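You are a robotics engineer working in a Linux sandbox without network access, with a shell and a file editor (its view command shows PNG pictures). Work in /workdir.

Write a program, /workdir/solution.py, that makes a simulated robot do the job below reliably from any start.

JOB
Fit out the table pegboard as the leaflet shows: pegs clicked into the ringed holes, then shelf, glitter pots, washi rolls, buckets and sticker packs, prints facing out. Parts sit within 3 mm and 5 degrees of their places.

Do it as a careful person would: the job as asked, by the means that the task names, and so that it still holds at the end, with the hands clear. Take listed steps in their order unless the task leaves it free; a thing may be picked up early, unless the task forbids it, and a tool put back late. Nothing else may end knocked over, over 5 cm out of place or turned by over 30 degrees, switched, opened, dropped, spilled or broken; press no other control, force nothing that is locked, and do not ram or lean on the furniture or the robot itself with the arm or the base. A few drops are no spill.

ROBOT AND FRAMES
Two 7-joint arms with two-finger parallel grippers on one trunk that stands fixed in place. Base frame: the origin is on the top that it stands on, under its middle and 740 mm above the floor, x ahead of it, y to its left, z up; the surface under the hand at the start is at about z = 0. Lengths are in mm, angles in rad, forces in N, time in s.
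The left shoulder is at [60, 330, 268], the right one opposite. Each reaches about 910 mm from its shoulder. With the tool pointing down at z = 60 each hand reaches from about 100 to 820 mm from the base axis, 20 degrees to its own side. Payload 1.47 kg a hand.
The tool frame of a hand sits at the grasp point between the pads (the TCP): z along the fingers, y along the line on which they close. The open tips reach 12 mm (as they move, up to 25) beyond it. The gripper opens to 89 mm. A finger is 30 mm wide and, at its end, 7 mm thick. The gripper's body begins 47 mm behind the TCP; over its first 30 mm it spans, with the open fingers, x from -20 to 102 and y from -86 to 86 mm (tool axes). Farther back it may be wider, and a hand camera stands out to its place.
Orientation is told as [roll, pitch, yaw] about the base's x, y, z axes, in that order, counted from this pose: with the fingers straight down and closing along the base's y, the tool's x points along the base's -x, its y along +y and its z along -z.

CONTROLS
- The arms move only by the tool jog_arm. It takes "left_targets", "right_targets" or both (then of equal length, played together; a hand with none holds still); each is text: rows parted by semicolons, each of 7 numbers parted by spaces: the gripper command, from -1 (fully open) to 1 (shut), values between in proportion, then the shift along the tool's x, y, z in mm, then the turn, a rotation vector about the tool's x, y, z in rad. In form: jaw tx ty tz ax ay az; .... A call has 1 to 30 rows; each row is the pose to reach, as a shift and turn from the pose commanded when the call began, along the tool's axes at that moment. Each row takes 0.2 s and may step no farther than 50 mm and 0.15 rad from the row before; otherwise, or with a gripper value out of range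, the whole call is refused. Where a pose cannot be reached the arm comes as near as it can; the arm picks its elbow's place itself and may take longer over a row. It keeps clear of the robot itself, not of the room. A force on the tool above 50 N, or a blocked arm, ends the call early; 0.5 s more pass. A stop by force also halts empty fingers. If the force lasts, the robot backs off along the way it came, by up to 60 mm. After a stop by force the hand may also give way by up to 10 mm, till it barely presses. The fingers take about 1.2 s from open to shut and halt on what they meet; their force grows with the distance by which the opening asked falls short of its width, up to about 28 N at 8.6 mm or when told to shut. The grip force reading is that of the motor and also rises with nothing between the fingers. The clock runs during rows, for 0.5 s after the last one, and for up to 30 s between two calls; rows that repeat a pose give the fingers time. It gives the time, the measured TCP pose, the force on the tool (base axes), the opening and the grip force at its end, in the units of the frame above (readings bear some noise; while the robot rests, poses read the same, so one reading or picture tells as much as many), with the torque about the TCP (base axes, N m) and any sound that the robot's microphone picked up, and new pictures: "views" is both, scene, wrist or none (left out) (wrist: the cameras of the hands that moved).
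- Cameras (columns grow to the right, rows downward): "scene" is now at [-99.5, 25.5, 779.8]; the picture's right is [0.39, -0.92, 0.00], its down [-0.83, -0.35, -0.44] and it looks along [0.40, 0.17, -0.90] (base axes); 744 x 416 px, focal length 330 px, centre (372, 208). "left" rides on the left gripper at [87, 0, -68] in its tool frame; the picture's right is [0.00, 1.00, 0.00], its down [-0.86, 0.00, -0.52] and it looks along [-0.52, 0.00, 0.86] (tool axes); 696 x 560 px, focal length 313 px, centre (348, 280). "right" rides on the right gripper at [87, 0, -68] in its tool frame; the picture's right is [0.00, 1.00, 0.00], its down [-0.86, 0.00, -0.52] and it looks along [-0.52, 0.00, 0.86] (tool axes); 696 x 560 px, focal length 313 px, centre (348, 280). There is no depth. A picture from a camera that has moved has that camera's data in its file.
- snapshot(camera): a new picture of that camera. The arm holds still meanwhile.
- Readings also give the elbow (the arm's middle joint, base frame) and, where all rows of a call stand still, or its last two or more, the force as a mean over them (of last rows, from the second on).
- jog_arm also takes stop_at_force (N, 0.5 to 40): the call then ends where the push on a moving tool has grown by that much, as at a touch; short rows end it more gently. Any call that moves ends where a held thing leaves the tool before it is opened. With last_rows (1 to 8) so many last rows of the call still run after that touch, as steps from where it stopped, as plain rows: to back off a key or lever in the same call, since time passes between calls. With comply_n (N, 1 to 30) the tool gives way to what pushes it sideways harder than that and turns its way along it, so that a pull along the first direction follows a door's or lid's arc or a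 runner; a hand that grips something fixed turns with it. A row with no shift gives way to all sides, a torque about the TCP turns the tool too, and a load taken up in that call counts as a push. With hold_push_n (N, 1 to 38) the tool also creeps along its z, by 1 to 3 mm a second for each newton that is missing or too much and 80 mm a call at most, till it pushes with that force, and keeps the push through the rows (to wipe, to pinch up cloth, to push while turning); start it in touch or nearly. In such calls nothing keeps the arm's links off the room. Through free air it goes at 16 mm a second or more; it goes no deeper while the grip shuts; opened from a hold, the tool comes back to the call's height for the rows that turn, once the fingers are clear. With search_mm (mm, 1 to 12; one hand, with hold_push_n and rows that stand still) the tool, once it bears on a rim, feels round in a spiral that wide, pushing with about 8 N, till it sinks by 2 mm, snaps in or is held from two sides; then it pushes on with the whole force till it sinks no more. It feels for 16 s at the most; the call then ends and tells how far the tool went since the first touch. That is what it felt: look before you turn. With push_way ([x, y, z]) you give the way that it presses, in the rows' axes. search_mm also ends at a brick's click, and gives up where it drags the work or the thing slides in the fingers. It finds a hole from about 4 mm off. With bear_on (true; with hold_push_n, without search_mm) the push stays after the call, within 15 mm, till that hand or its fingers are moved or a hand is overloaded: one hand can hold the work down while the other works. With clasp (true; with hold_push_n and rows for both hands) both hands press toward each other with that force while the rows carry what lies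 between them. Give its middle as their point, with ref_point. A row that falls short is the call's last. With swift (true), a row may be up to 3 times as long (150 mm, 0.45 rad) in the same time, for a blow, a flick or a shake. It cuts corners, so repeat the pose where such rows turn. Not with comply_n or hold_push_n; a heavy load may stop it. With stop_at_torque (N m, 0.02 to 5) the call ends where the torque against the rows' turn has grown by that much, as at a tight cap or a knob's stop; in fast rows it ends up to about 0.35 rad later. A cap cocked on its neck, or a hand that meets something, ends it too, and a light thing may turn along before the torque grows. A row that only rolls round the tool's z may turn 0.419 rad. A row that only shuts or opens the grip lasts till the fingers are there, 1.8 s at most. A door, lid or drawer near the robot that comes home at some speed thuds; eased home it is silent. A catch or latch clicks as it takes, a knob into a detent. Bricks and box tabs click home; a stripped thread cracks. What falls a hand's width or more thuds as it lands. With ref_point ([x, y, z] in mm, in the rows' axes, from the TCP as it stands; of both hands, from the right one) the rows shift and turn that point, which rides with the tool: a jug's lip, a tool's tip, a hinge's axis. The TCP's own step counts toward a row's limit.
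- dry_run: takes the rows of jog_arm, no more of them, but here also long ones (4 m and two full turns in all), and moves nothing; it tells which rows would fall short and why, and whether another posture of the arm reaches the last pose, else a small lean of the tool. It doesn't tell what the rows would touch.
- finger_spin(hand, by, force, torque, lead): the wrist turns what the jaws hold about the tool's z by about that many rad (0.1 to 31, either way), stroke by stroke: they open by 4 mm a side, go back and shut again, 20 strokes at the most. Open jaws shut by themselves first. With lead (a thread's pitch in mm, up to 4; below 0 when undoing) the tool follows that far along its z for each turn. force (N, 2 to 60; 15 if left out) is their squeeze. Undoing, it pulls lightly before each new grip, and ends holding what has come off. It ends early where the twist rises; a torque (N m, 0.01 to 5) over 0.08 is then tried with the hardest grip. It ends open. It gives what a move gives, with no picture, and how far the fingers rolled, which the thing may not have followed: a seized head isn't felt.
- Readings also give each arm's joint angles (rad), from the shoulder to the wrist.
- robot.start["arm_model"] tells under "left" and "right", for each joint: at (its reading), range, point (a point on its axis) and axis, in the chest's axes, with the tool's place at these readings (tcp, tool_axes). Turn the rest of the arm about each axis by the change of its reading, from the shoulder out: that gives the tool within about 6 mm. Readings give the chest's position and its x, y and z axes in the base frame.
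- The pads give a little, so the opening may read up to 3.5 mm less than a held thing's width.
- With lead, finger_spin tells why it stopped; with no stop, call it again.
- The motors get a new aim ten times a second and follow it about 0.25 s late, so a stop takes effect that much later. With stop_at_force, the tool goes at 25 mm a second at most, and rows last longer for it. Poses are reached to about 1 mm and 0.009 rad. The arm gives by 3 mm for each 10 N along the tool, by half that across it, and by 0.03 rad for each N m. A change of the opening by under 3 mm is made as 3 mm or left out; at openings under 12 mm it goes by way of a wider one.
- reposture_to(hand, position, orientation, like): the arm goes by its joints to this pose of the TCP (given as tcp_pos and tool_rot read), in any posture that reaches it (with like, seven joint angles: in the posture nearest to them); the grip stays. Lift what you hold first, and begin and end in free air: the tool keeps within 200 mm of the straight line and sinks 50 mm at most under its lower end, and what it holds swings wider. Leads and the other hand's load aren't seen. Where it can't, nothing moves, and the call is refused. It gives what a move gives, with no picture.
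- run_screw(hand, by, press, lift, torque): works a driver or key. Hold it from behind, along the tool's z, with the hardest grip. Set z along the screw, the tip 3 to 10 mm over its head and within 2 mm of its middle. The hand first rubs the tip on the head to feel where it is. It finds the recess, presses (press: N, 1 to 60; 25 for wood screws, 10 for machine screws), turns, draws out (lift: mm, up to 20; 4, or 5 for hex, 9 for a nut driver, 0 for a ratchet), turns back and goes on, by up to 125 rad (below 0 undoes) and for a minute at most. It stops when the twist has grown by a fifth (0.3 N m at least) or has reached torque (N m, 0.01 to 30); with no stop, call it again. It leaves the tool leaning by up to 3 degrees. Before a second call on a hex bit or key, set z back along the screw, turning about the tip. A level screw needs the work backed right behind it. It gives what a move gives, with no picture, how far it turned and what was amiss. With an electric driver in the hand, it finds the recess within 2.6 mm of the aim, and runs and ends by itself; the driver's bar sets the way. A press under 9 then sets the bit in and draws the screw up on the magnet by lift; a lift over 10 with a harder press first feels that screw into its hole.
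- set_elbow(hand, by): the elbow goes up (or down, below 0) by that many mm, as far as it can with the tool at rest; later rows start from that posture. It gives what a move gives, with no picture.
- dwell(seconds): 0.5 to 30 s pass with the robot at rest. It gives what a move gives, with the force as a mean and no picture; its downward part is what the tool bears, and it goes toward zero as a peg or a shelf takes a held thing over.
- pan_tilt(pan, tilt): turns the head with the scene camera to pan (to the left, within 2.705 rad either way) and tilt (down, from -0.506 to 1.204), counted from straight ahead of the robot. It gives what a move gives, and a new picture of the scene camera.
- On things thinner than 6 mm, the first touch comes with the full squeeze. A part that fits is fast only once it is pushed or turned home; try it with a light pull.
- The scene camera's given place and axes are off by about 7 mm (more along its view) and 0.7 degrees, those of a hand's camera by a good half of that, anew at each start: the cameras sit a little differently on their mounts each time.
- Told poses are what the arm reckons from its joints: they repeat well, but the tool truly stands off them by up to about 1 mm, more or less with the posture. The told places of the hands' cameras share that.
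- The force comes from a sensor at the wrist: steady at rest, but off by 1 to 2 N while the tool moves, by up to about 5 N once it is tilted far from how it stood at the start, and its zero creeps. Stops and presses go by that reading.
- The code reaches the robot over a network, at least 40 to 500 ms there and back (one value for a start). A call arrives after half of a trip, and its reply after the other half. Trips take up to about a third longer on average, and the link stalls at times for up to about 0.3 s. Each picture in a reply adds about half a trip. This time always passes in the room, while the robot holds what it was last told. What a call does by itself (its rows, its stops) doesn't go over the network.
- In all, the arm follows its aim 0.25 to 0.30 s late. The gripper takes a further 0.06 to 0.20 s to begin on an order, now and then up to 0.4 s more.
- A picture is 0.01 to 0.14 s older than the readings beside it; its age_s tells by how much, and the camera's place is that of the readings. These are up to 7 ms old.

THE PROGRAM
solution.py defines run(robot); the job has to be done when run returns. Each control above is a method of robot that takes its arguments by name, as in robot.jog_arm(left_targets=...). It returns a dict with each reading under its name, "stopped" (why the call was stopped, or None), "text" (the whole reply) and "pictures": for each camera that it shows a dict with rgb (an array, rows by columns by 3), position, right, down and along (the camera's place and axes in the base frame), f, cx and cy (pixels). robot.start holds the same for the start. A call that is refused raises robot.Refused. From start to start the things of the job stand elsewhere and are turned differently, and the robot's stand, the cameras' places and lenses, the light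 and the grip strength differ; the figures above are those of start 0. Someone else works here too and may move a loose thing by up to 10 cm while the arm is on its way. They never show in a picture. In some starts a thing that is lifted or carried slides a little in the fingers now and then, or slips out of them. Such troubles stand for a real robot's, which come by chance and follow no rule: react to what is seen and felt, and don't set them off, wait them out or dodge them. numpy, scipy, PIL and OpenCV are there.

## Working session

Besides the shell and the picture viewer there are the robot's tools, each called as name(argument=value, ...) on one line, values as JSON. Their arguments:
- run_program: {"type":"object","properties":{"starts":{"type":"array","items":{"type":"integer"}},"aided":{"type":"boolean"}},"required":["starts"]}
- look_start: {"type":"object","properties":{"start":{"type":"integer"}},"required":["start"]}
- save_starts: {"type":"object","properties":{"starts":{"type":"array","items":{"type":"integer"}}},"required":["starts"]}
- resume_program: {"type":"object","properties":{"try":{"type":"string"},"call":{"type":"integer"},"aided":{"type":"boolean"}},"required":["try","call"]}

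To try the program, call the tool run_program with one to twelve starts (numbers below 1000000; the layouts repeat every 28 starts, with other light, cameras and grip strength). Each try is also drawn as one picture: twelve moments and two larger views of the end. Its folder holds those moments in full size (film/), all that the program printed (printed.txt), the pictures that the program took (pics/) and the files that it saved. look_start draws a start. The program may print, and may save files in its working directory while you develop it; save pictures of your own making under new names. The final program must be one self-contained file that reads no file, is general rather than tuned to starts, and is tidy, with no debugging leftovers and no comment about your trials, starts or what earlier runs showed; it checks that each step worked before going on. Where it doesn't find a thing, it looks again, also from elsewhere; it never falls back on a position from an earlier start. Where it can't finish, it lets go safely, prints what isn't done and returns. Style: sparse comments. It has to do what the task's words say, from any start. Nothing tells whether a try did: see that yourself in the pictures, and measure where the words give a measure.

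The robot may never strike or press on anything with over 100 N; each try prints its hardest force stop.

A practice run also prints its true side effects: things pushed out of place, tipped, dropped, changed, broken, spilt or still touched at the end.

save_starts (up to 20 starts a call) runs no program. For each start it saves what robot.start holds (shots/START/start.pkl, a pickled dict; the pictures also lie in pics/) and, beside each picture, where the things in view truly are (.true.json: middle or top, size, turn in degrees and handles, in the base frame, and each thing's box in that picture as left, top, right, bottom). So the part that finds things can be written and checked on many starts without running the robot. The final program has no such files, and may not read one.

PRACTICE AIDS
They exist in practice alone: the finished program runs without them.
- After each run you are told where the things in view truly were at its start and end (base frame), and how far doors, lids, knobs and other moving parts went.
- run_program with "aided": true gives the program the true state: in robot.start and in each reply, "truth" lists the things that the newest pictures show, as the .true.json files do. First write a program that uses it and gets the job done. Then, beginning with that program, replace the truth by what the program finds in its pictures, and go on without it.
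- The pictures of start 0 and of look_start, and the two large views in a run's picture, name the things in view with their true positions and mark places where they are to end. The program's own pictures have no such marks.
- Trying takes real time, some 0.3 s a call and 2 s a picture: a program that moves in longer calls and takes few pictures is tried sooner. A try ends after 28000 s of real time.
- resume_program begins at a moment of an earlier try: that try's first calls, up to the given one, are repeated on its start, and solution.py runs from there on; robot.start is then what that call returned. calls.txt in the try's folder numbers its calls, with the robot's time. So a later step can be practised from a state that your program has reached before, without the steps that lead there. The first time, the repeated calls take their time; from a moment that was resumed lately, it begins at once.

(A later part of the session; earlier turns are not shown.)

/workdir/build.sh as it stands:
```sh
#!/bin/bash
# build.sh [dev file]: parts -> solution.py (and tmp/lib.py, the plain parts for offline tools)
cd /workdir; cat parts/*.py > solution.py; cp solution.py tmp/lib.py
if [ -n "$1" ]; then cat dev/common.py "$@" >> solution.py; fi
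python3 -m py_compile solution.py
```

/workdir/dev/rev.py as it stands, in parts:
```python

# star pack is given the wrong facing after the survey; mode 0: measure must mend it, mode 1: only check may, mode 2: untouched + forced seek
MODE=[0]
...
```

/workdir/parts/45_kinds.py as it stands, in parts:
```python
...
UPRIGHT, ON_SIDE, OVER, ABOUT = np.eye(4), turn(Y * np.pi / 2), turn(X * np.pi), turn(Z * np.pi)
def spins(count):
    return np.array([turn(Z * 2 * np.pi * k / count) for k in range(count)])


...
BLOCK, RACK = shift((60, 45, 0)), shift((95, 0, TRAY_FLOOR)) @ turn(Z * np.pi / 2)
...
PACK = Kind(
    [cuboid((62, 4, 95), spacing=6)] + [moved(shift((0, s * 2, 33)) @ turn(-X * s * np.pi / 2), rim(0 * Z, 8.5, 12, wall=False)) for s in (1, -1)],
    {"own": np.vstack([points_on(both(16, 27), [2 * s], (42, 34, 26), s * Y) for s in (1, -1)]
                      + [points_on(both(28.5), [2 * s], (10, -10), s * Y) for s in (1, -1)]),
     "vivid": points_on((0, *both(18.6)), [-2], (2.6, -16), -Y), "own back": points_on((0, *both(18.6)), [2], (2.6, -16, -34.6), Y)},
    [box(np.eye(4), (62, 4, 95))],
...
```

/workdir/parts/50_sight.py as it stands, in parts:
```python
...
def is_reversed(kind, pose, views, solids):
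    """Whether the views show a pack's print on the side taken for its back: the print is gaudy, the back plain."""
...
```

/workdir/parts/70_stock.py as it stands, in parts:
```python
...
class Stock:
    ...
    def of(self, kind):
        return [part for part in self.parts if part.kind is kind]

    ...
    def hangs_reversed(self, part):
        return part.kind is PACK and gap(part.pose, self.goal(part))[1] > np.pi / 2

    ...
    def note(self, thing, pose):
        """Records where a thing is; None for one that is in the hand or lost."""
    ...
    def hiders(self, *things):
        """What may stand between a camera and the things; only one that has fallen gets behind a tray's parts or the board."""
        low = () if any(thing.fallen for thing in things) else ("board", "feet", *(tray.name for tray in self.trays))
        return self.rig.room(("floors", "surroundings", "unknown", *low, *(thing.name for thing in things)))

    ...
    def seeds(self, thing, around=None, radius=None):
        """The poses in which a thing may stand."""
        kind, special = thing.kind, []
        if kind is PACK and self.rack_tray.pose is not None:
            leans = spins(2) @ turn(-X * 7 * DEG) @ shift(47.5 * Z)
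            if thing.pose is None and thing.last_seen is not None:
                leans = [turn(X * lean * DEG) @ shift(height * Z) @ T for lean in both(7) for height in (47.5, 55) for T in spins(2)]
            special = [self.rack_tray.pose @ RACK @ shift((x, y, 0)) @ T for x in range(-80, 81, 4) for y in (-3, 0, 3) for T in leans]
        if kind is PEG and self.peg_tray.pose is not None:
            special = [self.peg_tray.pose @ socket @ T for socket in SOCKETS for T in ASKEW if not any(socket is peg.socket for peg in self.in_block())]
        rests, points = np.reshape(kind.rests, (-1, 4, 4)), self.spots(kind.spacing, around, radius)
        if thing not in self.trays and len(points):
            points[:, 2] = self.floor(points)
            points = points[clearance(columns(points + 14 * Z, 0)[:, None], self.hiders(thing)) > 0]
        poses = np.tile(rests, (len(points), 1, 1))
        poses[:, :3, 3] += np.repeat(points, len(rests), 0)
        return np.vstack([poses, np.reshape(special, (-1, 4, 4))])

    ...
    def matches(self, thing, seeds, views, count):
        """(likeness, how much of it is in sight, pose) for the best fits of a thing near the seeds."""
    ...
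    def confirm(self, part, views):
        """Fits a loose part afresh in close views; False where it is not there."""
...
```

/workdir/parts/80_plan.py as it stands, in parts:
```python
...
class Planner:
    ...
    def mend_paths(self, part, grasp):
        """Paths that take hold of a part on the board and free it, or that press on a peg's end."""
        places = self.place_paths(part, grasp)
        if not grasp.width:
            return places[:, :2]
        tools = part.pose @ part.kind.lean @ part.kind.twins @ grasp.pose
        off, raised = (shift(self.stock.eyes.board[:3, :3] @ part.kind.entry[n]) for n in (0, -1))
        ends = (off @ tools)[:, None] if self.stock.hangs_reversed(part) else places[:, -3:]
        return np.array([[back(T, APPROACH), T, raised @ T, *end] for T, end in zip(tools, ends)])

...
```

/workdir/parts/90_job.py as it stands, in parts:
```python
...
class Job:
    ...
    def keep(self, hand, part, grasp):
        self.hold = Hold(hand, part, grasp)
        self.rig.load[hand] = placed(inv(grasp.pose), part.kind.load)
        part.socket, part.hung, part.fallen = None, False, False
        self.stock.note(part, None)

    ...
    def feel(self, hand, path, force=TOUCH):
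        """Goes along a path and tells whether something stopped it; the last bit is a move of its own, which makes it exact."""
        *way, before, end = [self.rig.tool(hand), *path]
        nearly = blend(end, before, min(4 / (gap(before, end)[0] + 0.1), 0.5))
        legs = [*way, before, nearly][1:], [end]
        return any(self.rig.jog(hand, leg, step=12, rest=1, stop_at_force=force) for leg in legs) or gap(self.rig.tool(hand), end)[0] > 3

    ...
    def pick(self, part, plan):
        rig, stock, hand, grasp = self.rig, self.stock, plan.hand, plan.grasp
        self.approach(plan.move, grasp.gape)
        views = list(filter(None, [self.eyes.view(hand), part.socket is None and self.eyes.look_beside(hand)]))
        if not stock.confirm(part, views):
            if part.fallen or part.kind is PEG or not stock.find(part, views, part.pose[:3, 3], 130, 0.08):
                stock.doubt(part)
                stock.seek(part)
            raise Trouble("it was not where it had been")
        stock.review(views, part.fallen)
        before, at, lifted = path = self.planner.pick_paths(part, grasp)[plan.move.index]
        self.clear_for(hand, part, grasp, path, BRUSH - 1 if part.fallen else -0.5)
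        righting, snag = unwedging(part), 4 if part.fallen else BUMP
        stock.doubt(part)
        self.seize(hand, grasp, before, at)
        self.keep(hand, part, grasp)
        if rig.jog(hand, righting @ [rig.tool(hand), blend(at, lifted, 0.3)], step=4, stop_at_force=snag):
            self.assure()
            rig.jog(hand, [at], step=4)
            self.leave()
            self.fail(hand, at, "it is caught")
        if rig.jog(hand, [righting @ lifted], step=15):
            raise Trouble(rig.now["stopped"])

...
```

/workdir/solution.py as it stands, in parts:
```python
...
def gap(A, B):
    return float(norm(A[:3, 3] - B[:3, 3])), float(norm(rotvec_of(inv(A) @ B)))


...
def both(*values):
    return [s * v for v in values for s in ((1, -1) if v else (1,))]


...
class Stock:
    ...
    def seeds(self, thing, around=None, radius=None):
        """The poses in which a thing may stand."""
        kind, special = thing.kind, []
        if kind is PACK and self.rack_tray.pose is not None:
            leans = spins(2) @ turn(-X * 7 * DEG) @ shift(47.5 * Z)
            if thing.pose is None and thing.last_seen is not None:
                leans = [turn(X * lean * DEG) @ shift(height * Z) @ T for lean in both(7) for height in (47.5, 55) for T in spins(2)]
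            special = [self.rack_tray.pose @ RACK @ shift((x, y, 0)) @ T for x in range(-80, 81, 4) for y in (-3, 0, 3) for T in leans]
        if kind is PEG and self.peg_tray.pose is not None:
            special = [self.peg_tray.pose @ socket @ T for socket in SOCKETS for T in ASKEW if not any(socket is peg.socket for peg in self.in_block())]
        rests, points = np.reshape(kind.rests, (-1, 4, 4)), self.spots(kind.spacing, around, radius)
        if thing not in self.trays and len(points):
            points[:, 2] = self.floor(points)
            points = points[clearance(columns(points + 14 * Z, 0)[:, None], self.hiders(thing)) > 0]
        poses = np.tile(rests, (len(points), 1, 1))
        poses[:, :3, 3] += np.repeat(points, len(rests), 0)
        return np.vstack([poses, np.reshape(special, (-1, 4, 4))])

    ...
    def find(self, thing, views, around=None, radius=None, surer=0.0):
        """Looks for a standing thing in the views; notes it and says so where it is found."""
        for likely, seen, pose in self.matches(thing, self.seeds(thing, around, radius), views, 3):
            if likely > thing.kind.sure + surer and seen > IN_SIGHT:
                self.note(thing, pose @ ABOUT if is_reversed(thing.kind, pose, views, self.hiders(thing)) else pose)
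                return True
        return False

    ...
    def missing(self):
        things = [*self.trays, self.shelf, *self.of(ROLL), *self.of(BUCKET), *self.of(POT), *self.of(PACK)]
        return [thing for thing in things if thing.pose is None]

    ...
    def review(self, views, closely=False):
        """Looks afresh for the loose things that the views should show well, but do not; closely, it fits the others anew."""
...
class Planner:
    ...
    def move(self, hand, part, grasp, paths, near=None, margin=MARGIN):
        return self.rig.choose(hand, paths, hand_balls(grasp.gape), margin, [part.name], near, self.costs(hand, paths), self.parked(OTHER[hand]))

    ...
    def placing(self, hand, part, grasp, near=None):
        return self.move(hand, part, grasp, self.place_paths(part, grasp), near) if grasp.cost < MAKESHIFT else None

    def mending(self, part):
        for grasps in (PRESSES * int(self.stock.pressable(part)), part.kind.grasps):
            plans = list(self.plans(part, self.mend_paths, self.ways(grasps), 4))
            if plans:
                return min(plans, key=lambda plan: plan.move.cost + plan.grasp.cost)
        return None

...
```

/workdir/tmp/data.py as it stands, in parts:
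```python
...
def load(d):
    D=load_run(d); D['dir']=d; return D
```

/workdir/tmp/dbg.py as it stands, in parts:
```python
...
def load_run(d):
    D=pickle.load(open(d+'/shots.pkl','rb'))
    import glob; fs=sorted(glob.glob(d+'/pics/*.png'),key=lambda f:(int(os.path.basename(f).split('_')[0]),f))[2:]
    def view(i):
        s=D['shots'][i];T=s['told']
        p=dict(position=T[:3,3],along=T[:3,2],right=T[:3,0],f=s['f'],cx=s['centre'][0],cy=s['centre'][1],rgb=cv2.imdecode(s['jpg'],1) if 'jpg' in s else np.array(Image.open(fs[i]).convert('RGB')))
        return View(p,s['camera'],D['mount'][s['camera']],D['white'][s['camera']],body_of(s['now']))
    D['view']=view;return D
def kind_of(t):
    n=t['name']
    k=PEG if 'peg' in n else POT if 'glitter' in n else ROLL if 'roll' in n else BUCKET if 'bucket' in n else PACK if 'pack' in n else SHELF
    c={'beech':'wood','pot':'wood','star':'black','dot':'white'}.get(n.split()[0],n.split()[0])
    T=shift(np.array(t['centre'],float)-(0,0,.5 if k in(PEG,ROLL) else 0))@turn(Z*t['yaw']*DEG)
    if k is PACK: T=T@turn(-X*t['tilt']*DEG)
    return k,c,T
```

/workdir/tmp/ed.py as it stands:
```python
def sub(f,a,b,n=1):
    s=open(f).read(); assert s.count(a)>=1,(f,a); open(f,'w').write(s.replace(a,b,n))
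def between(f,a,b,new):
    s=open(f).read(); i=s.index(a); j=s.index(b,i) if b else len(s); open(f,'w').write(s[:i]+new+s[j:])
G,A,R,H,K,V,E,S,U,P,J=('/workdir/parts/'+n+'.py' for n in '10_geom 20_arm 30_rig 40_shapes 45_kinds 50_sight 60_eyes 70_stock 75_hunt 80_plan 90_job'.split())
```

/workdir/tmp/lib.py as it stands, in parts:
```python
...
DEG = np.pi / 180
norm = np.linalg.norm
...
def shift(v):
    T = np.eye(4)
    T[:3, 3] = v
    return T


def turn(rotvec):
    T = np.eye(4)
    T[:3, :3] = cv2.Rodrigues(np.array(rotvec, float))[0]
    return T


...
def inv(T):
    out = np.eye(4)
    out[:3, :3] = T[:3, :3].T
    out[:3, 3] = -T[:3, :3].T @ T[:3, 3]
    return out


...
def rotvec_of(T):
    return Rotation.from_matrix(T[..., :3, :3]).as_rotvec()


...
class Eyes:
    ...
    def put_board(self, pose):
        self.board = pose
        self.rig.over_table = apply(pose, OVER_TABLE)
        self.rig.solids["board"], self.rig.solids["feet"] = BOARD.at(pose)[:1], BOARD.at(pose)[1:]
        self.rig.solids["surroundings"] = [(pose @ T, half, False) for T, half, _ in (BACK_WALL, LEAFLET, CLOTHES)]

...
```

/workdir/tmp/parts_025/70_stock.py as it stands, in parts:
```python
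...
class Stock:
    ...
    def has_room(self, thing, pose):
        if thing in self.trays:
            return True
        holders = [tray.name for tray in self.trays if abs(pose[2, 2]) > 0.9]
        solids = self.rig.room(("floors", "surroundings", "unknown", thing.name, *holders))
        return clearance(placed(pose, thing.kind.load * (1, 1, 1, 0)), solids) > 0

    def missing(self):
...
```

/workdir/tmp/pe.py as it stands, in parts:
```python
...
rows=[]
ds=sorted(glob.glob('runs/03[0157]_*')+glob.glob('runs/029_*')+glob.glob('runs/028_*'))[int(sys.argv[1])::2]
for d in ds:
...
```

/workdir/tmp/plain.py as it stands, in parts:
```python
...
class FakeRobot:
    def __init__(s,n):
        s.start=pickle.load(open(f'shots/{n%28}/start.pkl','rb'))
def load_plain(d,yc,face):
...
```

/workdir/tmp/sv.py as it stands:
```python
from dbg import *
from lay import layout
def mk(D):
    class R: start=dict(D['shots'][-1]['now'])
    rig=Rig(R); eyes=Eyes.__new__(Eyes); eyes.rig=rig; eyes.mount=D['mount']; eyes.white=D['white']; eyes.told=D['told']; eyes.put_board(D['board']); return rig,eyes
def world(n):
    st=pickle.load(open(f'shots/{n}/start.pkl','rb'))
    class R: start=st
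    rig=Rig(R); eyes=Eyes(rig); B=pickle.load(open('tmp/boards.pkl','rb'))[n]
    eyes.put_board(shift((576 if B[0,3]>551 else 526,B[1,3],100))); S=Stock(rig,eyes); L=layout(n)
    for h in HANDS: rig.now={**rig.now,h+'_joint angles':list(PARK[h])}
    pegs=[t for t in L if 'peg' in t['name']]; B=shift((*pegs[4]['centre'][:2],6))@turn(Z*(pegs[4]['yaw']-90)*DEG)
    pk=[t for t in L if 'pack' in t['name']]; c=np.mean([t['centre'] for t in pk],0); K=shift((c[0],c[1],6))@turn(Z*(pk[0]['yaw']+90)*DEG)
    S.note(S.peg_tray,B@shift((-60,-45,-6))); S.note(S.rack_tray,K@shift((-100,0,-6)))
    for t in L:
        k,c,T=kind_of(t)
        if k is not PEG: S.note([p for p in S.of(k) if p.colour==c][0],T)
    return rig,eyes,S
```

```bash
cd /workdir && grep -h '^>>>.*find .* tray' runs/038_start296/log.txt runs/037_start296/log.txt | cut -c1-150; echo; grep -h '^>>>.*find .* tray' runs/0{28,29,30,31,35,37,38}*/log.txt | awk '{print $3,$6,$7}' | sort | uniq -c | sort -k2,2 -k4,4 | awk '{printf "%s:%s:%s(%s) ",$2,$3,$4,$1}'; echo; grep -n "PEG_TRAY =\|RACK_TRAY =\|def tray" -A8 parts/40_shapes.py | cut -c1-230
python - <<'E'
import pickle
D=pickle.load(open('runs/038_start283/shots.pkl','rb'))
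for i,s in enumerate(D['shots']):
    t={x['name']:x for x in s['truth'] or []}
    print(i,s['call'],[(n[:4],t[n]['centre'],t[n]['tilt']) for n in ('red mini bucket','dot sticker pack','star sticker pack') if n in t]) if 13<i<36 else 0
E
sed -n '/^#82 /,/^#135 /p' runs/038_start283/log.txt | grep -v "^>>>" | cut -c1-260 | sed 's/q\[.*//' | tail -42
```

```text
>>>   find peg tray v4r,5r,9l,10l True L0.73 [341.4 429.7  -0.2   0.1  -0.1  -5.8] was None no truth
>>>   find rack tray v4r,5r,9l,10l True L0.61 [342.  431.4  -0.3   0.1  -0.3  -6.2] was None no truth
>>>   find peg tray v4r,5r,9l,10l True L0.73 [341.4 429.8  -0.2   0.1  -0.1  -5.7] was None no truth
>>>   find rack tray v4r,5r,9l,10l True L0.61 [ 348.2 -128.7    0.4   -0.1    0.3   -0.5] was None no truth

peg:False:L0.57(1) peg:True:L0.62(1) peg:True:L0.64(1) peg:False:L0.65(1) peg:True:L0.65(2) peg:True:L0.66(1) peg:True:L0.67(4) peg:True:L0.68(3) peg:True:L0.69(2) peg:True:L0.70(8) peg:True:L0.71(3) peg:True:L0.72(4) peg:True:L0.73(5) peg:True:L0.74(2) peg:True:L0.75(7) peg:True:L0.76(7) peg:True:L0.77(5) peg:True:L0.78(3) peg:True:L0.80(2) rack:True:L0.61(2) rack:False:L0.62(1) rack:True:L0.68(1) rack:False:L0.69(1) rack:True:L0.69(3) rack:True:L0.70(2) rack:True:L0.71(5) rack:True:L0.72(8) rack:True:L0.73(6) rack:True:L0.74(8) rack:True:L0.75(8) rack:True:L0.76(5) rack:True:L0.77(8) rack:True:L0.78(2) rack:True:L0.79(3) 
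14 77 [('red ', [387.0, -23.0, 54.0], 0), ('dot ', [450.0, -68.0, 53.0], 7), ('star', [446.0, -178.0, 54.0], 0)]
15 90 [('red ', [387.0, -23.0, 54.0], 0), ('dot ', [450.0, -68.0, 53.0], 7), ('star', [446.0, -178.0, 54.0], 0)]
16 94 [('red ', [387.0, -23.0, 54.0], 0), ('dot ', [450.0, -68.0, 53.0], 7), ('star', [446.0, -178.0, 54.0], 0)]
17 105 [('red ', [387.0, -23.0, 54.0], 0), ('dot ', [450.0, -68.0, 53.0], 7), ('star', [451.0, -178.0, 53.0], 7)]
18 109 [('red ', [387.0, -23.0, 54.0], 0), ('dot ', [450.0, -68.0, 53.0], 7), ('star', [451.0, -178.0, 53.0], 7)]
19 120 [('red ', [370.0, -29.0, 54.0], 0), ('dot ', [431.0, -69.0, 54.0], 0), ('star', [498.0, 58.0, 268.0], 13)]
20 126 [('red ', [370.0, -29.0, 54.0], 0), ('dot ', [431.0, -69.0, 54.0], 0), ('star', [498.0, 58.0, 268.0], 13)]
21 138 [('red ', [370.0, -29.0, 54.0], 0), ('dot ', [431.0, -69.0, 54.0], 0), ('star', [490.0, 169.0, 2.0], 90)]
22 142 [('red ', [370.0, -29.0, 54.0], 0), ('dot ', [431.0, -69.0, 54.0], 0), ('star', [490.0, 169.0, 2.0], 90)]
23 148 [('red ', [370.0, -29.0, 54.0], 0), ('dot ', [431.0, -69.0, 54.0], 0), ('star', [490.0, 169.0, 2.0], 90)]
24 151 [('red ', [370.0, -29.0, 54.0], 0), ('dot ', [431.0, -69.0, 54.0], 0), ('star', [490.0, 169.0, 2.0], 90)]
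25 155 [('red ', [370.0, -29.0, 54.0], 0), ('dot ', [431.0, -69.0, 54.0], 0), ('star', [490.0, 169.0, 2.0], 90)]
26 159 [('red ', [370.0, -29.0, 54.0], 0), ('dot ', [431.0, -69.0, 54.0], 0), ('star', [490.0, 169.0, 2.0], 90)]
27 173 [('red ', [370.0, -29.0, 54.0], 0), ('dot ', [431.0, -69.0, 54.0], 0), ('star', [301.0, -1.0, 238.0], 90)]
28 175 [('red ', [370.0, -29.0, 54.0], 0), ('dot ', [431.0, -69.0, 54.0], 0), ('star', [301.0, -1.0, 238.0], 90)]
29 187 [('red ', [370.0, -29.0, 54.0], 0), ('dot ', [431.0, -69.0, 54.0], 0), ('star', [494.0, 62.0, 280.0], 12)]
30 193 [('red ', [370.0, -29.0, 54.0], 0), ('dot ', [431.0, -69.0, 54.0], 0), ('star', [494.0, 62.0, 280.0], 12)]
31 202 [('red ', [370.0, -29.0, 54.0], 0), ('dot ', [431.0, -69.0, 54.0], 0), ('star', [545.0, 60.0, 274.0], 3)]
32 205 [('red ', [370.0, -29.0, 54.0], 0), ('dot ', [431.0, -69.0, 54.0], 0), ('star', [545.0, 60.0, 274.0], 3)]
33 213 [('red ', [370.0, -29.0, 54.0], 0), ('dot ', [431.0, -69.0, 54.0], 0), ('star', [545.0, 60.0, 274.0], 3)]
34 218 [('red ', [370.0, -29.0, 54.0], 0), ('dot ', [431.0, -69.0, 54.0], 0), ('star', [545.0, 60.0, 274.0], 3)]
35 222 [('red ', [370.0, -29.0, 54.0], 0), ('dot ', [431.0, -69.0, 54.0], 0), ('star', [545.0, 60.0, 274.0], 3)]
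#94 snapshot {'camera': 'right'} t=None ['taken'] 
#95 jog_arm {'right_targets': 5} t=237.6 [] r:[468.1, -153.0, 189.0] F[0.0, -0.1, 0.0] w15.7 
#96 jog_arm {'right_targets': 8, 'stop_at_force': 6.0} t=241.4 ["stopped in row 8 (right hand): the force on the tool changed by as much as was asked; the commanded pose now lies on the row's line, as far along as the tool got"] r:[456.7, -152.2, 122.4] F[0.1,
#97 jog_arm {'right_targets': 2} t=242.4 [] r:[456.7, -152.2, 122.5] F[-0.1, -0.3, 0.0] w15.7 
#98 jog_arm {'right_targets': 5} t=244.0 [] r:[466.6, -153.5, 188.7] F[-0.1, -0.2, -0.2] w15.7 
#99 dwell {'seconds': 1.0} t=245.5 [] 
#100 jog_arm {'right_targets': 1} t=246.4 [] r:[466.5, -153.1, 188.6] F[-0.2, -0.3, -0.2] w15.7 
#101 jog_arm {'right_targets': 1, 'stop_at_force': 10.0} t=247.3 [] r:[461.9, -151.5, 189.2] F[0.0, -0.1, 0.1] w15.7 
#102 jog_arm {'right_targets': 30} t=253.8 [] r:[467.7, -153.0, 188.6] F[-0.1, 0.0, -0.1] w15.7 
#103 jog_arm {'right_targets': 1} t=254.6 [] r:[467.5, -153.0, 188.5] F[-0.3, 0.0, 0.0] w15.7 
#104 dwell {'seconds': 0.5} t=255.6 [] 
#105 snapshot {'camera': 'right'} t=None ['taken'] 
#106 jog_arm {'right_targets': 5} t=257.3 [] r:[388.1, -154.5, 201.3] F[0.1, 0.1, -0.2] w15.7 
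#107 dwell {'seconds': 0.5} t=258.4 [] 
#108 dwell {'seconds': 0.5} t=259.4 [] 
#109 snapshot {'camera': 'right'} t=None ['taken'] 
#110 jog_arm {'right_targets': 5} t=261.1 [] r:[467.8, -152.9, 188.4] F[0.1, -0.1, 0.4] w15.7 
#111 jog_arm {'right_targets': 8, 'stop_at_force': 6.0} t=265.0 [] r:[454.4, -153.0, 118.5] F[0.0, 0.1, 0.0] w15.7 
#112 jog_arm {'right_targets': 2, 'stop_at_force': 6.0} t=266.0 [] r:[453.2, -153.3, 114.5] F[-0.1, -0.2, 0.1] w15.7 
#113 jog_arm {'right_targets': 3} t=267.5 [] r:[453.4, -153.4, 114.6] F[0.7, -0.4, 0.1] w4.3 
#114 jog_arm {'right_targets': 8, 'stop_at_force': 10.0} t=269.7 [] r:[439.6, -153.2, 126.8] F[0.1, 0.2, -1.4] w4.1 
#115 jog_arm {'right_targets': 3} t=271.0 [] r:[440.2, -152.4, 161.4] F[0.1, -0.2, -0.1] w4.1 
#116 jog_arm {'right_targets': 30} t=277.7 [] r:[477.5, 28.4, 330.6] F[0.1, -0.4, -0.1] w4.1 
#117 jog_arm {'right_targets': 3, 'stop_at_force': 10.0} t=279.0 [] r:[483.0, 33.7, 334.7] F[0.3, -0.3, 0.0] w4.1 
#118 dwell {'seconds': 0.5} t=280.0 [] 
#119 dwell {'seconds': 0.5} t=281.1 [] 
#120 snapshot {'camera': 'right'} t=None ['taken'] 
#121 jog_arm {'left_targets': 30} t=288.8 [] l:[327.8, 162.5, 138.4] F[-0.6, 0.3, -0.6] w27.5 
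#122 jog_arm {'left_targets': 17} t=292.7 [] l:[371.9, 34.7, 342.8] F[-0.1, -0.3, -0.2] w27.5 
#123 reposture_to {'hand': 'left', 'position': [371.9681612867047, 35.0276339005664, 341.93501856398126], 'orientation': [0.9299172277371425, -0.6382761875693226, -0.8216356269762636], 'like': [0.4908582821201066, -0.378779592533626, 0.647890976872696, 2.32472
#124 jog_arm {'left_targets': 5} t=295.5 [] l:[369.3, 19.7, 350.0] F[-0.4, -0.1, -0.2] w27.5 
#125 dwell {'seconds': 0.5} t=296.6 [] 
#126 snapshot {'camera': 'left'} t=None ['taken'] 
#127 dwell {'seconds': 1.0} t=298.9 [] 
#128 jog_arm {'left_targets': 30} t=306.5 [] l:[404.3, 601.5, 317.1] F[0.3, 0.1, 0.0] w27.5 
#129 jog_arm {'left_targets': 16} t=310.2 [] l:[171.4, 733.2, 455.3] F[0.0, -0.3, -0.4] w27.5 
#130 jog_arm {'right_targets': 1, 'stop_at_force': 10.0} t=311.1 [] r:[482.1, 35.9, 334.1] F[0.3, -0.5, -0.1] w4.1 
#131 jog_arm {'right_targets': 21} t=315.9 [] r:[465.7, 92.3, 338.5] F[0.2, -0.2, -0.1] w4.1 
#132 reposture_to {'hand': 'right', 'position': [466.46036615774284, 92.15683941704555, 338.4305251514802], 'orientation': [0.08831232997075067, 0.17647030908484296, -2.4746557818378854], 'like': [0.4597934749876307, 0.2698408474127536, 0.4691713618927167, 1.4
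#133 jog_arm {'right_targets': 8} t=318.8 ['heard: thud', 'stopped in row 4 (right hand): the held thing left the tool; the commanded pose is now the measured one'] r:[471.6, 89.4, 339.4] F[0.2, 0.3, -0.1] w0.0 
#134 dwell {'seconds': 1.0} t=320.3 [] 
#135 jog_arm {'right_targets': 11} t=323.2 [] r:[435.0, 89.6, 249.7] F[0.0, -0.1, 0.0] w0.0 
```

```bash
cd /workdir && cat > tmp/e.py <<'E'
from ed import *
sub(P,'''        tools = part.pose @ part.kind.lean @ part.kind.twins @ grasp.pose
        off, raised = (shift(self.stock.eyes.board[:3, :3] @ part.kind.entry[n]) for n in (0, -1))
        ends = (off @ tools)[:, None] if self.stock.hangs_reversed(part) else places[:, -3:]
''','''        take_off = self.stock.hangs_reversed(part)
        tools = (part.pose @ ABOUT if take_off else part.pose) @ part.kind.lean @ part.kind.twins @ grasp.pose
        off, raised = (shift(self.stock.eyes.board[:3, :3] @ part.kind.entry[n]) for n in (0, -1))
        ends = (off @ tools)[:, None] if take_off else places[:, -3:]
''')
sub(J,'''            self.keep(hand, part, grasp)
            self.feel(hand, path[2:] if take_off else [raised])
''','''            self.keep(hand, part, grasp._replace(pose=ABOUT @ grasp.pose) if take_off else grasp)
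            self.feel(hand, path[2:] if take_off else [raised])
''')
sub(S,'''        if thing not in self.trays and len(points):
''','''        if thing in self.trays:
            for other in self.trays:
                if other is not thing and other.pose is not None:
                    points = points[norm(points - other.pose[:3, 3], axis=1) > 130]
        elif len(points):
''')
E
cd tmp && python e.py && cd .. && ./build.sh && grep -n "TRAY_INSIDE" parts/4*.py | head -3 | cut -c1-200; cat > tmp/pf.py <<'E'
from dbg import *
import glob
class FakeRobot:
    def __init__(s,n): s.start=pickle.load(open(f'shots/{n%28}/start.pkl','rb'))
ds=sorted(glob.glob('runs/03[578]_*')+glob.glob('runs/031_*')+glob.glob('runs/028_*'),key=lambda d:-(int(d.split('start')[1])%28 in (3,13,16)))[:30][int(sys.argv[1])::2]
def tp(s,name):
    for t in s['truth'] or []:
        if name.split()[0]+' sticker' in t['name']: return kind_of(t)[2]
def err(p,t): return np.r_[(p-t)[:3,3],rotvec_of(p@inv(t))[1:]/DEG].round(1)
for d in ds:
    try: D=load_run(d)
    except Exception: continue
    job=Job(FakeRobot(int(d.split('start')[1]))); st=job.stock; job.eyes.put_board(D['board'])
    marks=[(i,m) for i,s in enumerate(D['shots']) for m in s.get('marks',[]) if m['views'][-1]==i]
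    def views(m):
        vs=[D['view'](i) for i in m['views']]
        for v,p in zip(vs,m['poses']): v.pose=p
        return vs
    first={}
    for i,m in marks:
        if m['what']=='find': first.setdefault(m['name'],m)
    if 'rack tray' not in first or 'star pack' not in first: continue
    for t in (*st.trays,*st.parts):
        if t.name in first and t.kind is not PACK: st.note(t,first[t.name]['pose'])
    vs=views(first['star pack'])
    for p in st.of(PACK):
        t=next((x for x in (tp(D['shots'][i],p.name) for i in first['star pack']['views']) if x is not None),None)
        if t is None: continue
        cm=next(((i,m) for i,m in marks if m['what']=='confirm' and m['name']==p.name),None)
        cv=cm and views(cm[1]); ct=cm and tp(D['shots'][cm[0]],p.name); out=''
        for ls in ((7,),(7,0)):
            leans=[T@turn(-X*l*DEG)@shift(47.5*Z) for l in ls for T in spins(2)]
            seeds=np.array([st.rack_tray.pose@RACK@shift((x,y,0))@T for x in range(-80,81,4) for y in (-3,0,3) for T in leans])
            st.note(p,None)
            L,seen,pose=next(st.matches(p,seeds,vs,3)); rev=is_reversed(PACK,pose,vs,st.hiders(p))
            if rev: pose=pose@ABOUT
            out+=f" | {L:.2f}{'R' if rev else ' '}{err(pose,t)}"
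            if ct is not None and norm((ct-t)[:3,3])<2:
                st.note(p,pose); ok=st.confirm(p,cv); out+=f" {'c' if ok else 'NO'}{err(p.pose,ct)}"
        st.note(p,None)
        print(d[5:8],d[14:],p.name[:4],round(np.arccos(t[2,2])/DEG),' '.join(out.split()),flush=True)
E
export OMP_NUM_THREADS=1; (timeout 100 python tmp/pf.py 0 > tmp/o0 & timeout 100 python tmp/pf.py 1 > tmp/o1; wait); cat tmp/o0 tmp/o1
```

```text
parts/45_kinds.py:79:    inner, outer = (columns([(*np.where(np.abs(p) == 1, TRAY_INSIDE + d, TRAY_INSIDE) * p, z) for p in border], Z) for d, z in ((-9, 6), (14, 0)))
parts/45_kinds.py:81:    return Shape([rectangle(*TRAY_INSIDE * 2, 12.5, 16), rectangle(279, 259, 12.5, 8), *edges], {"dim": inner, "light": outer, "wood": wood},
parts/45_kinds.py:85:TRAY_FLOOR, BLOCK_TOP, TRAY_INSIDE = 6.0, 24.0, np.array([135.5, 125.5])
035 283 star 0 | 0.60 [-0.9 0.3 4.3 8.7 -0.6] c[-2.1 -0.6 4.1 6.7 -3.2] | 0.68 [-0.4 0.1 0. -1.5 -0.6] c[-1.3 0.8 0.1 -0.1 -0.2]
035 283 dot  7 | 0.73 [-1.2 0.4 3.1 -1. 0.1] | 0.73 [-1.2 0.4 3.1 -1. 0.1]
037 293 star 7 | 0.74 [ 0.8 -1.2 1.9 0.7 -0.6] | 0.74 [ 0.8 -1.2 1.7 0.7 -0.6]
037 293 dot  0 | 0.62 [-4. -1.1 -1.5 4.2 -1.9] | 0.71 [-0.6 -0.8 0.3 -1.8 1.4]
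038 283 star 0 | 0.60 [-0.2 -0. 3.3 9.6 0. ] | 0.67 [-0.3 -0. -0.6 -1.6 -0.8]
038 283 dot  7 | 0.73 [-0.7 0.6 0.8 -1.4 1.1] | 0.73 [-0.6 0.6 0.7 -1.4 1.1]
031 237 star 7 | 0.70 [ 1.3 -2. 0.5 -0.9 0. ] c[-0.6 -0.3 -0.7 0.5 -0. ] | 0.68 [ 2. -2.1 1.2 0.2 -0.9] c[-0.7 -0.2 -0.7 0.5 -0. ]
031 237 dot  0 | 0.59 [-1.7 -1.9 -1.2 5.8 4.1] c[-0.3 0.8 -1.3 5. 0.2] | 0.70 [ 1. -1.8 0.2 -0.5 0.7] c[-0.2 -0.5 -1.1 -0.1 -0.1]
028 171 star 0 | 0.56 [-1.2 -0.1 -1.4 3.6 -0.2] c[ 0.9 -1.2 -0.8 0.2 -0.3] | 0.65 [ 2.5 -0.6 0.2 -1.7 -0.3] c[ 1.1 -1. -0.2 -0.1 -0.4]
028 171 dot  7 | 0.71 [ 1.8 -1.7 2.7 -1.3 0.8] c[ 0.8 -0.7 2.3 -0.2 -0.3] | 0.71 [ 1.8 -1.7 2.7 -1.3 0.8] c[ 0.8 -0.7 2.3 -0.2 -0.3]
035 277 star 7 | 0.67 [ 5. 0.4 -0.5 0.7 -0.6] c[1.4 2.9 0.7 0.2 0.1] | 0.67 [ 5. 0.4 -0.5 0.6 -0.6] c[1.4 2.9 0.7 0.1 0.1]
035 277 dot  7 | 0.76 [ 2.7 1.7 1.9 -0.9 1.3] c[ 1.3 3.5 1.4 0. -0.1] | 0.76 [ 2.7 1.7 1.9 -0.9 1.3] c[ 1.3 3.5 1.4 0. -0.1]
035 286 star 7 | 0.73 [ 0.5 -1. -0.4 -1.5 -0.4] | 0.73 [ 0.5 -1. -0.4 -1.5 -0.4]
035 286 dot  7 | 0.67 [-0.3 -0.5 1. -1.2 0. ] | 0.67 [-0.3 -0.5 1. -1.2 0. ]
037 280 star 7 | 0.71 [ 3.8 -2.5 -0.3 0.5 -0.7] c[ 1.2 -2.1 0.4 -1.5 -0.4] | 0.71 [ 3.8 -2.5 -0.3 0.5 -0.7] c[ 1.2 -2.1 0.4 -1.5 -0.4]
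037 280 dot  7 | 0.68 [ 0.5 -2.1 0.4 -0.7 1.3] | 0.67 [ 0.3 -2.3 1.9 -0.8 0.9]
035 289 star 7 | 0.76 [-0.4 -0.7 0.4 -1.7 -0.5] c[ 0.4 0.5 0.7 -0.1 0.3] | 0.76 [-0.4 -0.7 0.4 -1.7 -0.5] c[ 0.4 0.5 0.7 -0.1 0.3]
035 289 dot  7 | 0.66 [-0.3 -0.6 0.5 -1.8 1.4] c[ 0.6 0.9 1. 0.1 -0.2] | 0.66 [-0.3 -0.5 0.6 -1.8 1.5] c[ 0.6 0.9 1.1 0.1 -0.2]
035 287 star 7 | 0.69 [-0.6 2.6 1.3 0.2 0.2] c[ 0.5 1.4 1.1 0.7 -0. ] | 0.69 [-0.6 2.6 1.3 0.2 0.2] c[ 0.5 1.4 1.1 0.7 -0. ]
035 287 dot  7 | 0.71 [-0.8 2.1 1.6 0.3 0.3] c[0.9 1.3 0.3 0.4 0.4] | 0.72 [-0.7 2.1 1.1 0.2 0.4] c[0.9 1.3 0.2 0.4 0.4]
037 299 star 7 | 0.64 [2.3 0.9 0.1 1.8 0.2] c[ 1.5 -0.1 0.9 0.1 0.5] | 0.64 [2.3 0.9 0.1 1.8 0.2] c[ 1.5 -0.1 0.9 0.1 0.5]
037 299 dot  7 | 0.76 [-1. 1.9 0.7 -1. 1.1] c[-0.3 1.2 -0.1 -0.8 0.4] | 0.76 [-1. 1.9 0.7 -1. 1.1] c[-0.3 1.2 -0.1 -0.8 0.4]
035 288 star 7 | 0.74 [ 3.4 0.3 0.6 1.2 -0.7] c[-0.1 -0.8 -0.2 0.6 0. ] | 0.74 [ 3.4 0.3 0.6 1.2 -0.7] c[-0.1 -0.8 -0.2 0.6 0. ]
035 288 dot  7 | 0.72 [ 0.6 1.2 2.5 -1.1 0.7] c[ 0.3 -0.6 1.1 -0.2 -0.2] | 0.72 [ 0.6 1.2 2.5 -1.1 0.7] c[ 0.3 -0.6 1.1 -0.2 -0.2]
031 247 star 7 | 0.69 [ 2.6 0.8 3.2 1. -0.3] c[0.1 0.4 1. 0.2 0.2] | 0.69 [ 2.6 0.8 3.2 1. -0.3] c[0.1 0.4 1. 0.2 0.2]
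031 247 dot  7 | 0.70 [ 0.4 1.1 3.2 -1.4 0.7] c[ 0.1 0.6 1.6 0.1 -0.2] | 0.70 [ 0.4 1.1 3.2 -1.4 0.7] c[ 0.1 0.6 1.6 0.1 -0.2]
031 252 star 7 | 0.71 [ 2.8 -1.3 1.8 1. -0.2] c[-0.4 -1. 2.8 0.6 -0.2] | 0.71 [ 2.7 -1.3 2.2 1. -0.2] c[-0.3 -0.9 3.6 0.7 -0.2]
031 252 dot  7 | 0.73 [ 1. -0.9 1. -1.6 1.3] c[-1.2 -1.6 -0.7 0.1 0. ] | 0.73 [ 1. -0.9 1. -1.6 1.2] c[-1.2 -1.6 -0.7 0.1 0. ]
031 248 star 7 | 0.62 [ 3.5 1.7 2.5 -0.8 -0.3] c[0.2 1.1 0.9 0.5 0.2] | 0.62 [ 3.5 1.7 2.5 -0.8 -0.3] c[0.2 1.1 0.9 0.5 0.2]
031 248 dot  7 | 0.71 [-0.2 2.3 2.7 -1.1 1.9] c[ 0.4 1.4 1.4 0.2 -0.1] | 0.71 [-0.2 2.3 2.7 -1.1 1.9] c[ 0.4 1.4 1.4 0.2 -0.1]
037 296 star 7 | 0.65 [ 3.3 -1.3 4.4 0.4 -1.6] c[ 2. -0.9 5.2 0.2 -0.3] | 0.67 [ 2.5 -1.4 0.4 -1.3 -0.5] c[ 1.3 -1.5 1. 0.3 -0.1]
037 296 dot  7 | 0.75 [ 2.1 -1. 1.3 -1.2 0.8] | 0.75 [ 2.1 -1. 1.3 -1.2 0.8]
037 283 star 0 | 0.66R[ 2.6 -0.5 2.1 -5.9 -1.1] c[-2.1 -2.1 3.4 -4.5 -1.1] | 0.67 [-0.6 0. -0.3 -1.5 -0.6] c[ 0.1 -0.5 0.9 0. -0.5]
037 283 dot  7 | 0.73 [-1. 0.2 2.3 -1.1 0.2] | 0.73 [-1. 0.2 2.3 -1.1 0.2]
031 240 star 7 | 0.72 [ 2.1 -0.8 0.6 -1.6 -0.7] c[ 1. -0.5 0.3 -0. -0. ] | 0.72 [ 2.1 -0.9 0.5 -1.6 -0.7] c[ 1. -0.5 0.3 -0. -0. ]
031 240 dot  7 | 0.73 [ 1.8 -0.5 1.4 -1.5 1.1] c[ 2.1 0.1 0.9 -0.8 0.2] | 0.73 [ 1.7 -0.5 1.9 -1.5 1. ] c[ 2.1 0.1 1.1 -0.9 0.1]
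035 284 star 7 | 0.69 [ 1.3 -1.7 1.2 -1.1 -1.2] c[-0. -1.5 -0.9 0. -0.1] | 0.69 [ 1.4 -2.1 -0.2 -1.3 -0.9] c[-0. -1.5 -1. 0. -0.1]
035 284 dot  7 | 0.71 [ 1.2 -1.6 -0. -1.3 0.7] c[-0.1 -1.7 -0.4 0.2 0.1] | 0.71 [ 1.2 -1.6 0. -1.3 0.6] c[-0.1 -1.7 -0.4 0.2 0.1]
037 298 star 7 | 0.65 [ 1.8 -0.7 -2.3 -0.7 -1. ] | 0.64 [ 1.1 -0.5 2.6 -1.1 0.3]
037 298 dot  7 | 0.72 [-0.6 -0.7 0.3 0.7 0.6] | 0.72 [-0.6 -0.7 0.3 0.7 0.6]
035 279 star 7 | 0.69 [ 1.8 -0.3 1.2 -0.1 -1.1] c[-0.7 -1.6 1.5 -0.8 -0.2] | 0.69 [ 1.4 -0.2 1.7 -0. -0.9] c[-0.7 -1.7 2. -0.8 -0.4]
035 279 dot  7 | 0.69 [ 0.7 -1. 0.8 -0.8 1.2] c[-0.2 -0.1 -0.9 -0.2 0.3] | 0.69 [ 0.7 -1. 1. -0.9 1.2] c[-0.2 -0. -0.8 -0.2 0.3]
038 273 star 7 | 0.74 [ 2.6 -2.7 -0.8 -1.8 -1. ] | 0.75 [ 2.2 -2.5 0. -1.6 -0.5]
038 273 dot  7 | 0.75 [ 1.3 -2. 0.5 -0.5 0.5] | 0.75 [ 1.3 -2. 0.5 -0.5 0.5]
037 275 star 7 | 0.66 [-0. 0.5 2.9 0.6 -0.1] c[ 0.3 0.3 0.8 -0.1 0.2] | 0.67 [ 0.3 0.3 1.5 0.7 -0.1] c[0.3 0.1 0.4 0. 0.3]
037 275 dot  7 | 0.74 [-1.6 0.7 0.9 -1.2 0.9] | 0.74 [-1.6 0.7 0.9 -1.2 0.9]
035 285 star 7 | 0.74 [ 2.5 -2. -0. 1.3 -0.5] c[-0.5 -0.1 0.8 0.4 -0.6] | 0.74 [ 2.4 -1.9 0.1 1.4 -0.5] c[-0.2 0.6 0.4 0.3 -1.4]
035 285 dot  7 | 0.72 [ 0.7 -1.4 -0.3 -1.4 1. ] | 0.72 [ 0.7 -1.4 -0.3 -1.4 1. ]
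035 275 star 7 | 0.67 [ 0.6 -0.1 0.9 0.9 -0.2] c[0.5 0.7 0.4 0.3 0.4] | 0.68 [ 0.8 -0.2 -0.1 0.9 -0.2] c[0.5 0.6 0.1 0.3 0.4]
035 275 dot  7 | 0.72 [-1.6 0.2 0.4 -1.4 1.3] c[ 1. -0.3 0.3 0.3 0.1] | 0.72 [-1.6 0.2 0.4 -1.4 1.3] c[ 1. -0.3 0.3 0.3 0.1]
038 282 star 7 | 0.71 [ 1.3 -1.1 1.1 0.7 -0.6] | 0.71 [-0.4 -0.7 0.9 -1.7 -0.3]
038 282 dot  7 | 0.68 [-0.5 -0.4 1.4 -1.2 0.4] c[-0.4 0.3 1.2 -1.4 0.3] | 0.68 [-1.9 -0.5 0.8 1. 0.1] c[-1.9 0.3 0. 1.1 -0.1]
031 242 star 7 | 0.67 [ 1.8 -1.3 2.1 -0.2 -0.8] c[-0.3 -1.2 4.2 -1.8 -0.7] | 0.67 [ 1.8 -1.3 2.1 -0.2 -0.8] c[-0.3 -1.2 4.2 -1.8 -0.7]
031 242 dot  7 | 0.73 [-0.3 -1.6 0.6 0.8 0.4] c[-0.9 -2.4 0.4 1. 0.1] | 0.73 [-0.3 -1.6 0.6 0.8 0.4] c[-0.9 -2.4 0.4 1. 0.1]
031 250 star 7 | 0.72 [ 4.2 -3.1 0.7 0.9 -0.3] c[-0. -4.6 2.9 0.4 -0.5] | 0.72 [ 4.3 -3.1 0.4 0.9 -0.2] c[ 0.4 -4.7 1.7 0.3 -1.7]
031 250 dot  7 | 0.70 [ 0.6 -2.8 4.4 -0.4 0.5] c[ 0. -2.3 1.5 0.1 0.5] | 0.70 [ 0.6 -2.8 4.4 -0.4 0.5] c[ 0. -2.3 1.5 0.1 0.5]
031 243 star 7 | 0.70 [ 3.9 -1.6 -0. 0.3 0.2] c[ 0.4 -0.8 -0.8 0.2 0.1] | 0.70 [ 1.8 -1.3 0.4 -2.1 -0.1] c[ 0.6 -0.8 -0.7 -0.1 0.1]
031 243 dot  7 | 0.66 [ 0.9 -1.4 1.8 -1.6 1.7] c[-0.2 0.5 0.6 -0.1 0.3] | 0.66 [ 0.9 -1.4 1.8 -1.6 1.7] c[-0.2 0.5 0.6 -0.1 0.3]
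```

```bash
cd /workdir && cat > tmp/e.py <<'E'
from ed import *
sub(S,'''            leans = spins(2) @ turn(-X * 7 * DEG) @ shift(47.5 * Z)
            if thing.pose is None and thing.last_seen is not None:
                leans = [turn(X * lean * DEG) @ shift(height * Z) @ T for lean in both(7) for height in (47.5, 55) for T in spins(2)]
''','''            lost = thing.pose is None and thing.last_seen is not None
            stances = itertools.product((7, 0, -7), (47.5, 55)) if lost else ((7, 47.5), (0, 47.5))
            leans = [T @ turn(-X * lean * DEG) @ shift(height * Z) for lean, height in stances for T in spins(2)]
''')
E
cd tmp && python e.py && cd .. && ./build.sh && cat > tmp/rv.py <<'E'
from dbg import *
class FakeRobot:
    def __init__(s,n): s.start=pickle.load(open(f'shots/{n%28}/start.pkl','rb'))
for d in ('runs/038_start282','runs/038_start273'):
    D=load_run(d); job=Job(FakeRobot(int(d[-3:]))); st=job.stock; job.eyes.put_board(D['board'])
    S=D['states'][max(D['states'])]
    for t,a in zip([*st.trays,*st.parts],S['things']): t.__dict__.update(a); st.note(t,a['pose'])
    job.rig.now.update(D['shots'][-1]['now'])
    p=st.of(PACK)[0]; plan=job.planner.mending(p)
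    print(st.hangs_reversed(p),plan and (plan.hand,plan.move.cost,plan.move.path[:,:3,3]))
    g=plan.grasp._replace(pose=ABOUT@plan.grasp.pose); print(gap(plan.move.path[1]@inv(g.pose),p.pose))
    m=job.planner.placing(plan.hand,p,g); print(m and m.cost)
# tray and packs of 296
D=load_run('runs/038_start296'); job=Job(FakeRobot(296)); st=job.stock; job.eyes.put_board(D['board'])
m=[m for m in D['shots'][4]['marks'] if m['what']=='find'][0]; vs=[D['view'](i) for i in m['views']]
for v,p in zip(vs,m['poses']): v.pose=p
for t in st.missing(): print(t.name,st.find(t,vs),None if t.pose is None else t.pose[:3,3])
# jolted tray of 283
D=load_run('runs/038_start283'); job=Job(FakeRobot(283)); st=job.stock; job.eyes.put_board(D['board'])
S=D['states'][min(k for k in D['states'] if k>170)]
for t,a in zip([*st.trays,*st.parts],S['things']): t.__dict__.update(a); st.note(t,a['pose'])
p=st.of(PACK)[1]; st.note(p,None); vs=[D['view'](i) for i in (33,34)]; st.review(vs,True); print(st.find(p,vs,surer=0.1),p.pose, st.rack_tray.pose)
E
export OMP_NUM_THREADS=1; (timeout 100 python tmp/rv.py & timeout 100 python tmp/mock.py 4 'peg 8,star pack' 2>&1 | tail -12; wait); python -m pyflakes solution.py 2>&1 | head
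```

```text
  File "/workdir/tmp/mock.py", line 53, in <module>
    run(Robot())
    ~~~^^^^^^^^^
  File "<string>", line 2671, in run
  File "<string>", line 2650, in fit_out
  File "<string>", line 2638, in work_on
  File "<string>", line 2612, in advance
  File "<string>", line 2394, in pick
  File "/workdir/tmp/mock.py", line 38, in g
    j=JOBS[0]; s=state(j); f(self,*a); restore(j,s); return result(self,*a)
      ^^^^
NameError: name 'JOBS' is not defined
True ('right', np.float64(1.4363131110195864), array([[ 520.64, -170.38,  403.31],
       [ 538.  , -167.97,  330.39],
       [ 538.  , -167.97,  332.89],
       [ 480.  , -167.9 ,  332.88]]))
(8.340459334197092, 0.2181661564990721)
1.7561773413294781
True ('right', np.float64(1.3538287781669567), array([[524.28, -15.53, 404.83],
       [541.6 , -14.45, 331.87],
       [541.6 , -14.45, 334.37],
       [483.6 , -14.41, 334.35]]))
(8.340459334196987, 0.2181661564990722)
1.8704583262854353
peg tray True [341.35 429.73  -0.17]
rack tray False None
shelf True [229.63 491.56  14.67]
black roll True [  87.47 -197.73    7.69]
pink roll True [157.54 -78.68   7.86]
teal roll True [ 254.71 -223.64    7.53]
teal bucket True [ 403.71 -114.12   48.9 ]
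red bucket True [363.68 -30.59  48.77]
gold pot True [435.67 321.22  28.26]
pink pot True [308.89 348.82  27.9 ]
blue pot True [382.68 350.67  28.05]
star pack False None
dot pack False None
True [[  0.1    0.99  -0.   430.63]
 [ -0.99   0.1    0.   -67.31]
 [  0.     0.     1.    53.24]
 [  0.     0.     0.     1.  ]] [[   1.     -0.08   -0.    343.2 ]
 [   0.08    1.     -0.01 -128.64]
 [   0.      0.      1.     -0.22]
 [   0.      0.      0.      1.  ]]
python3.13: No module named pyflakes
```

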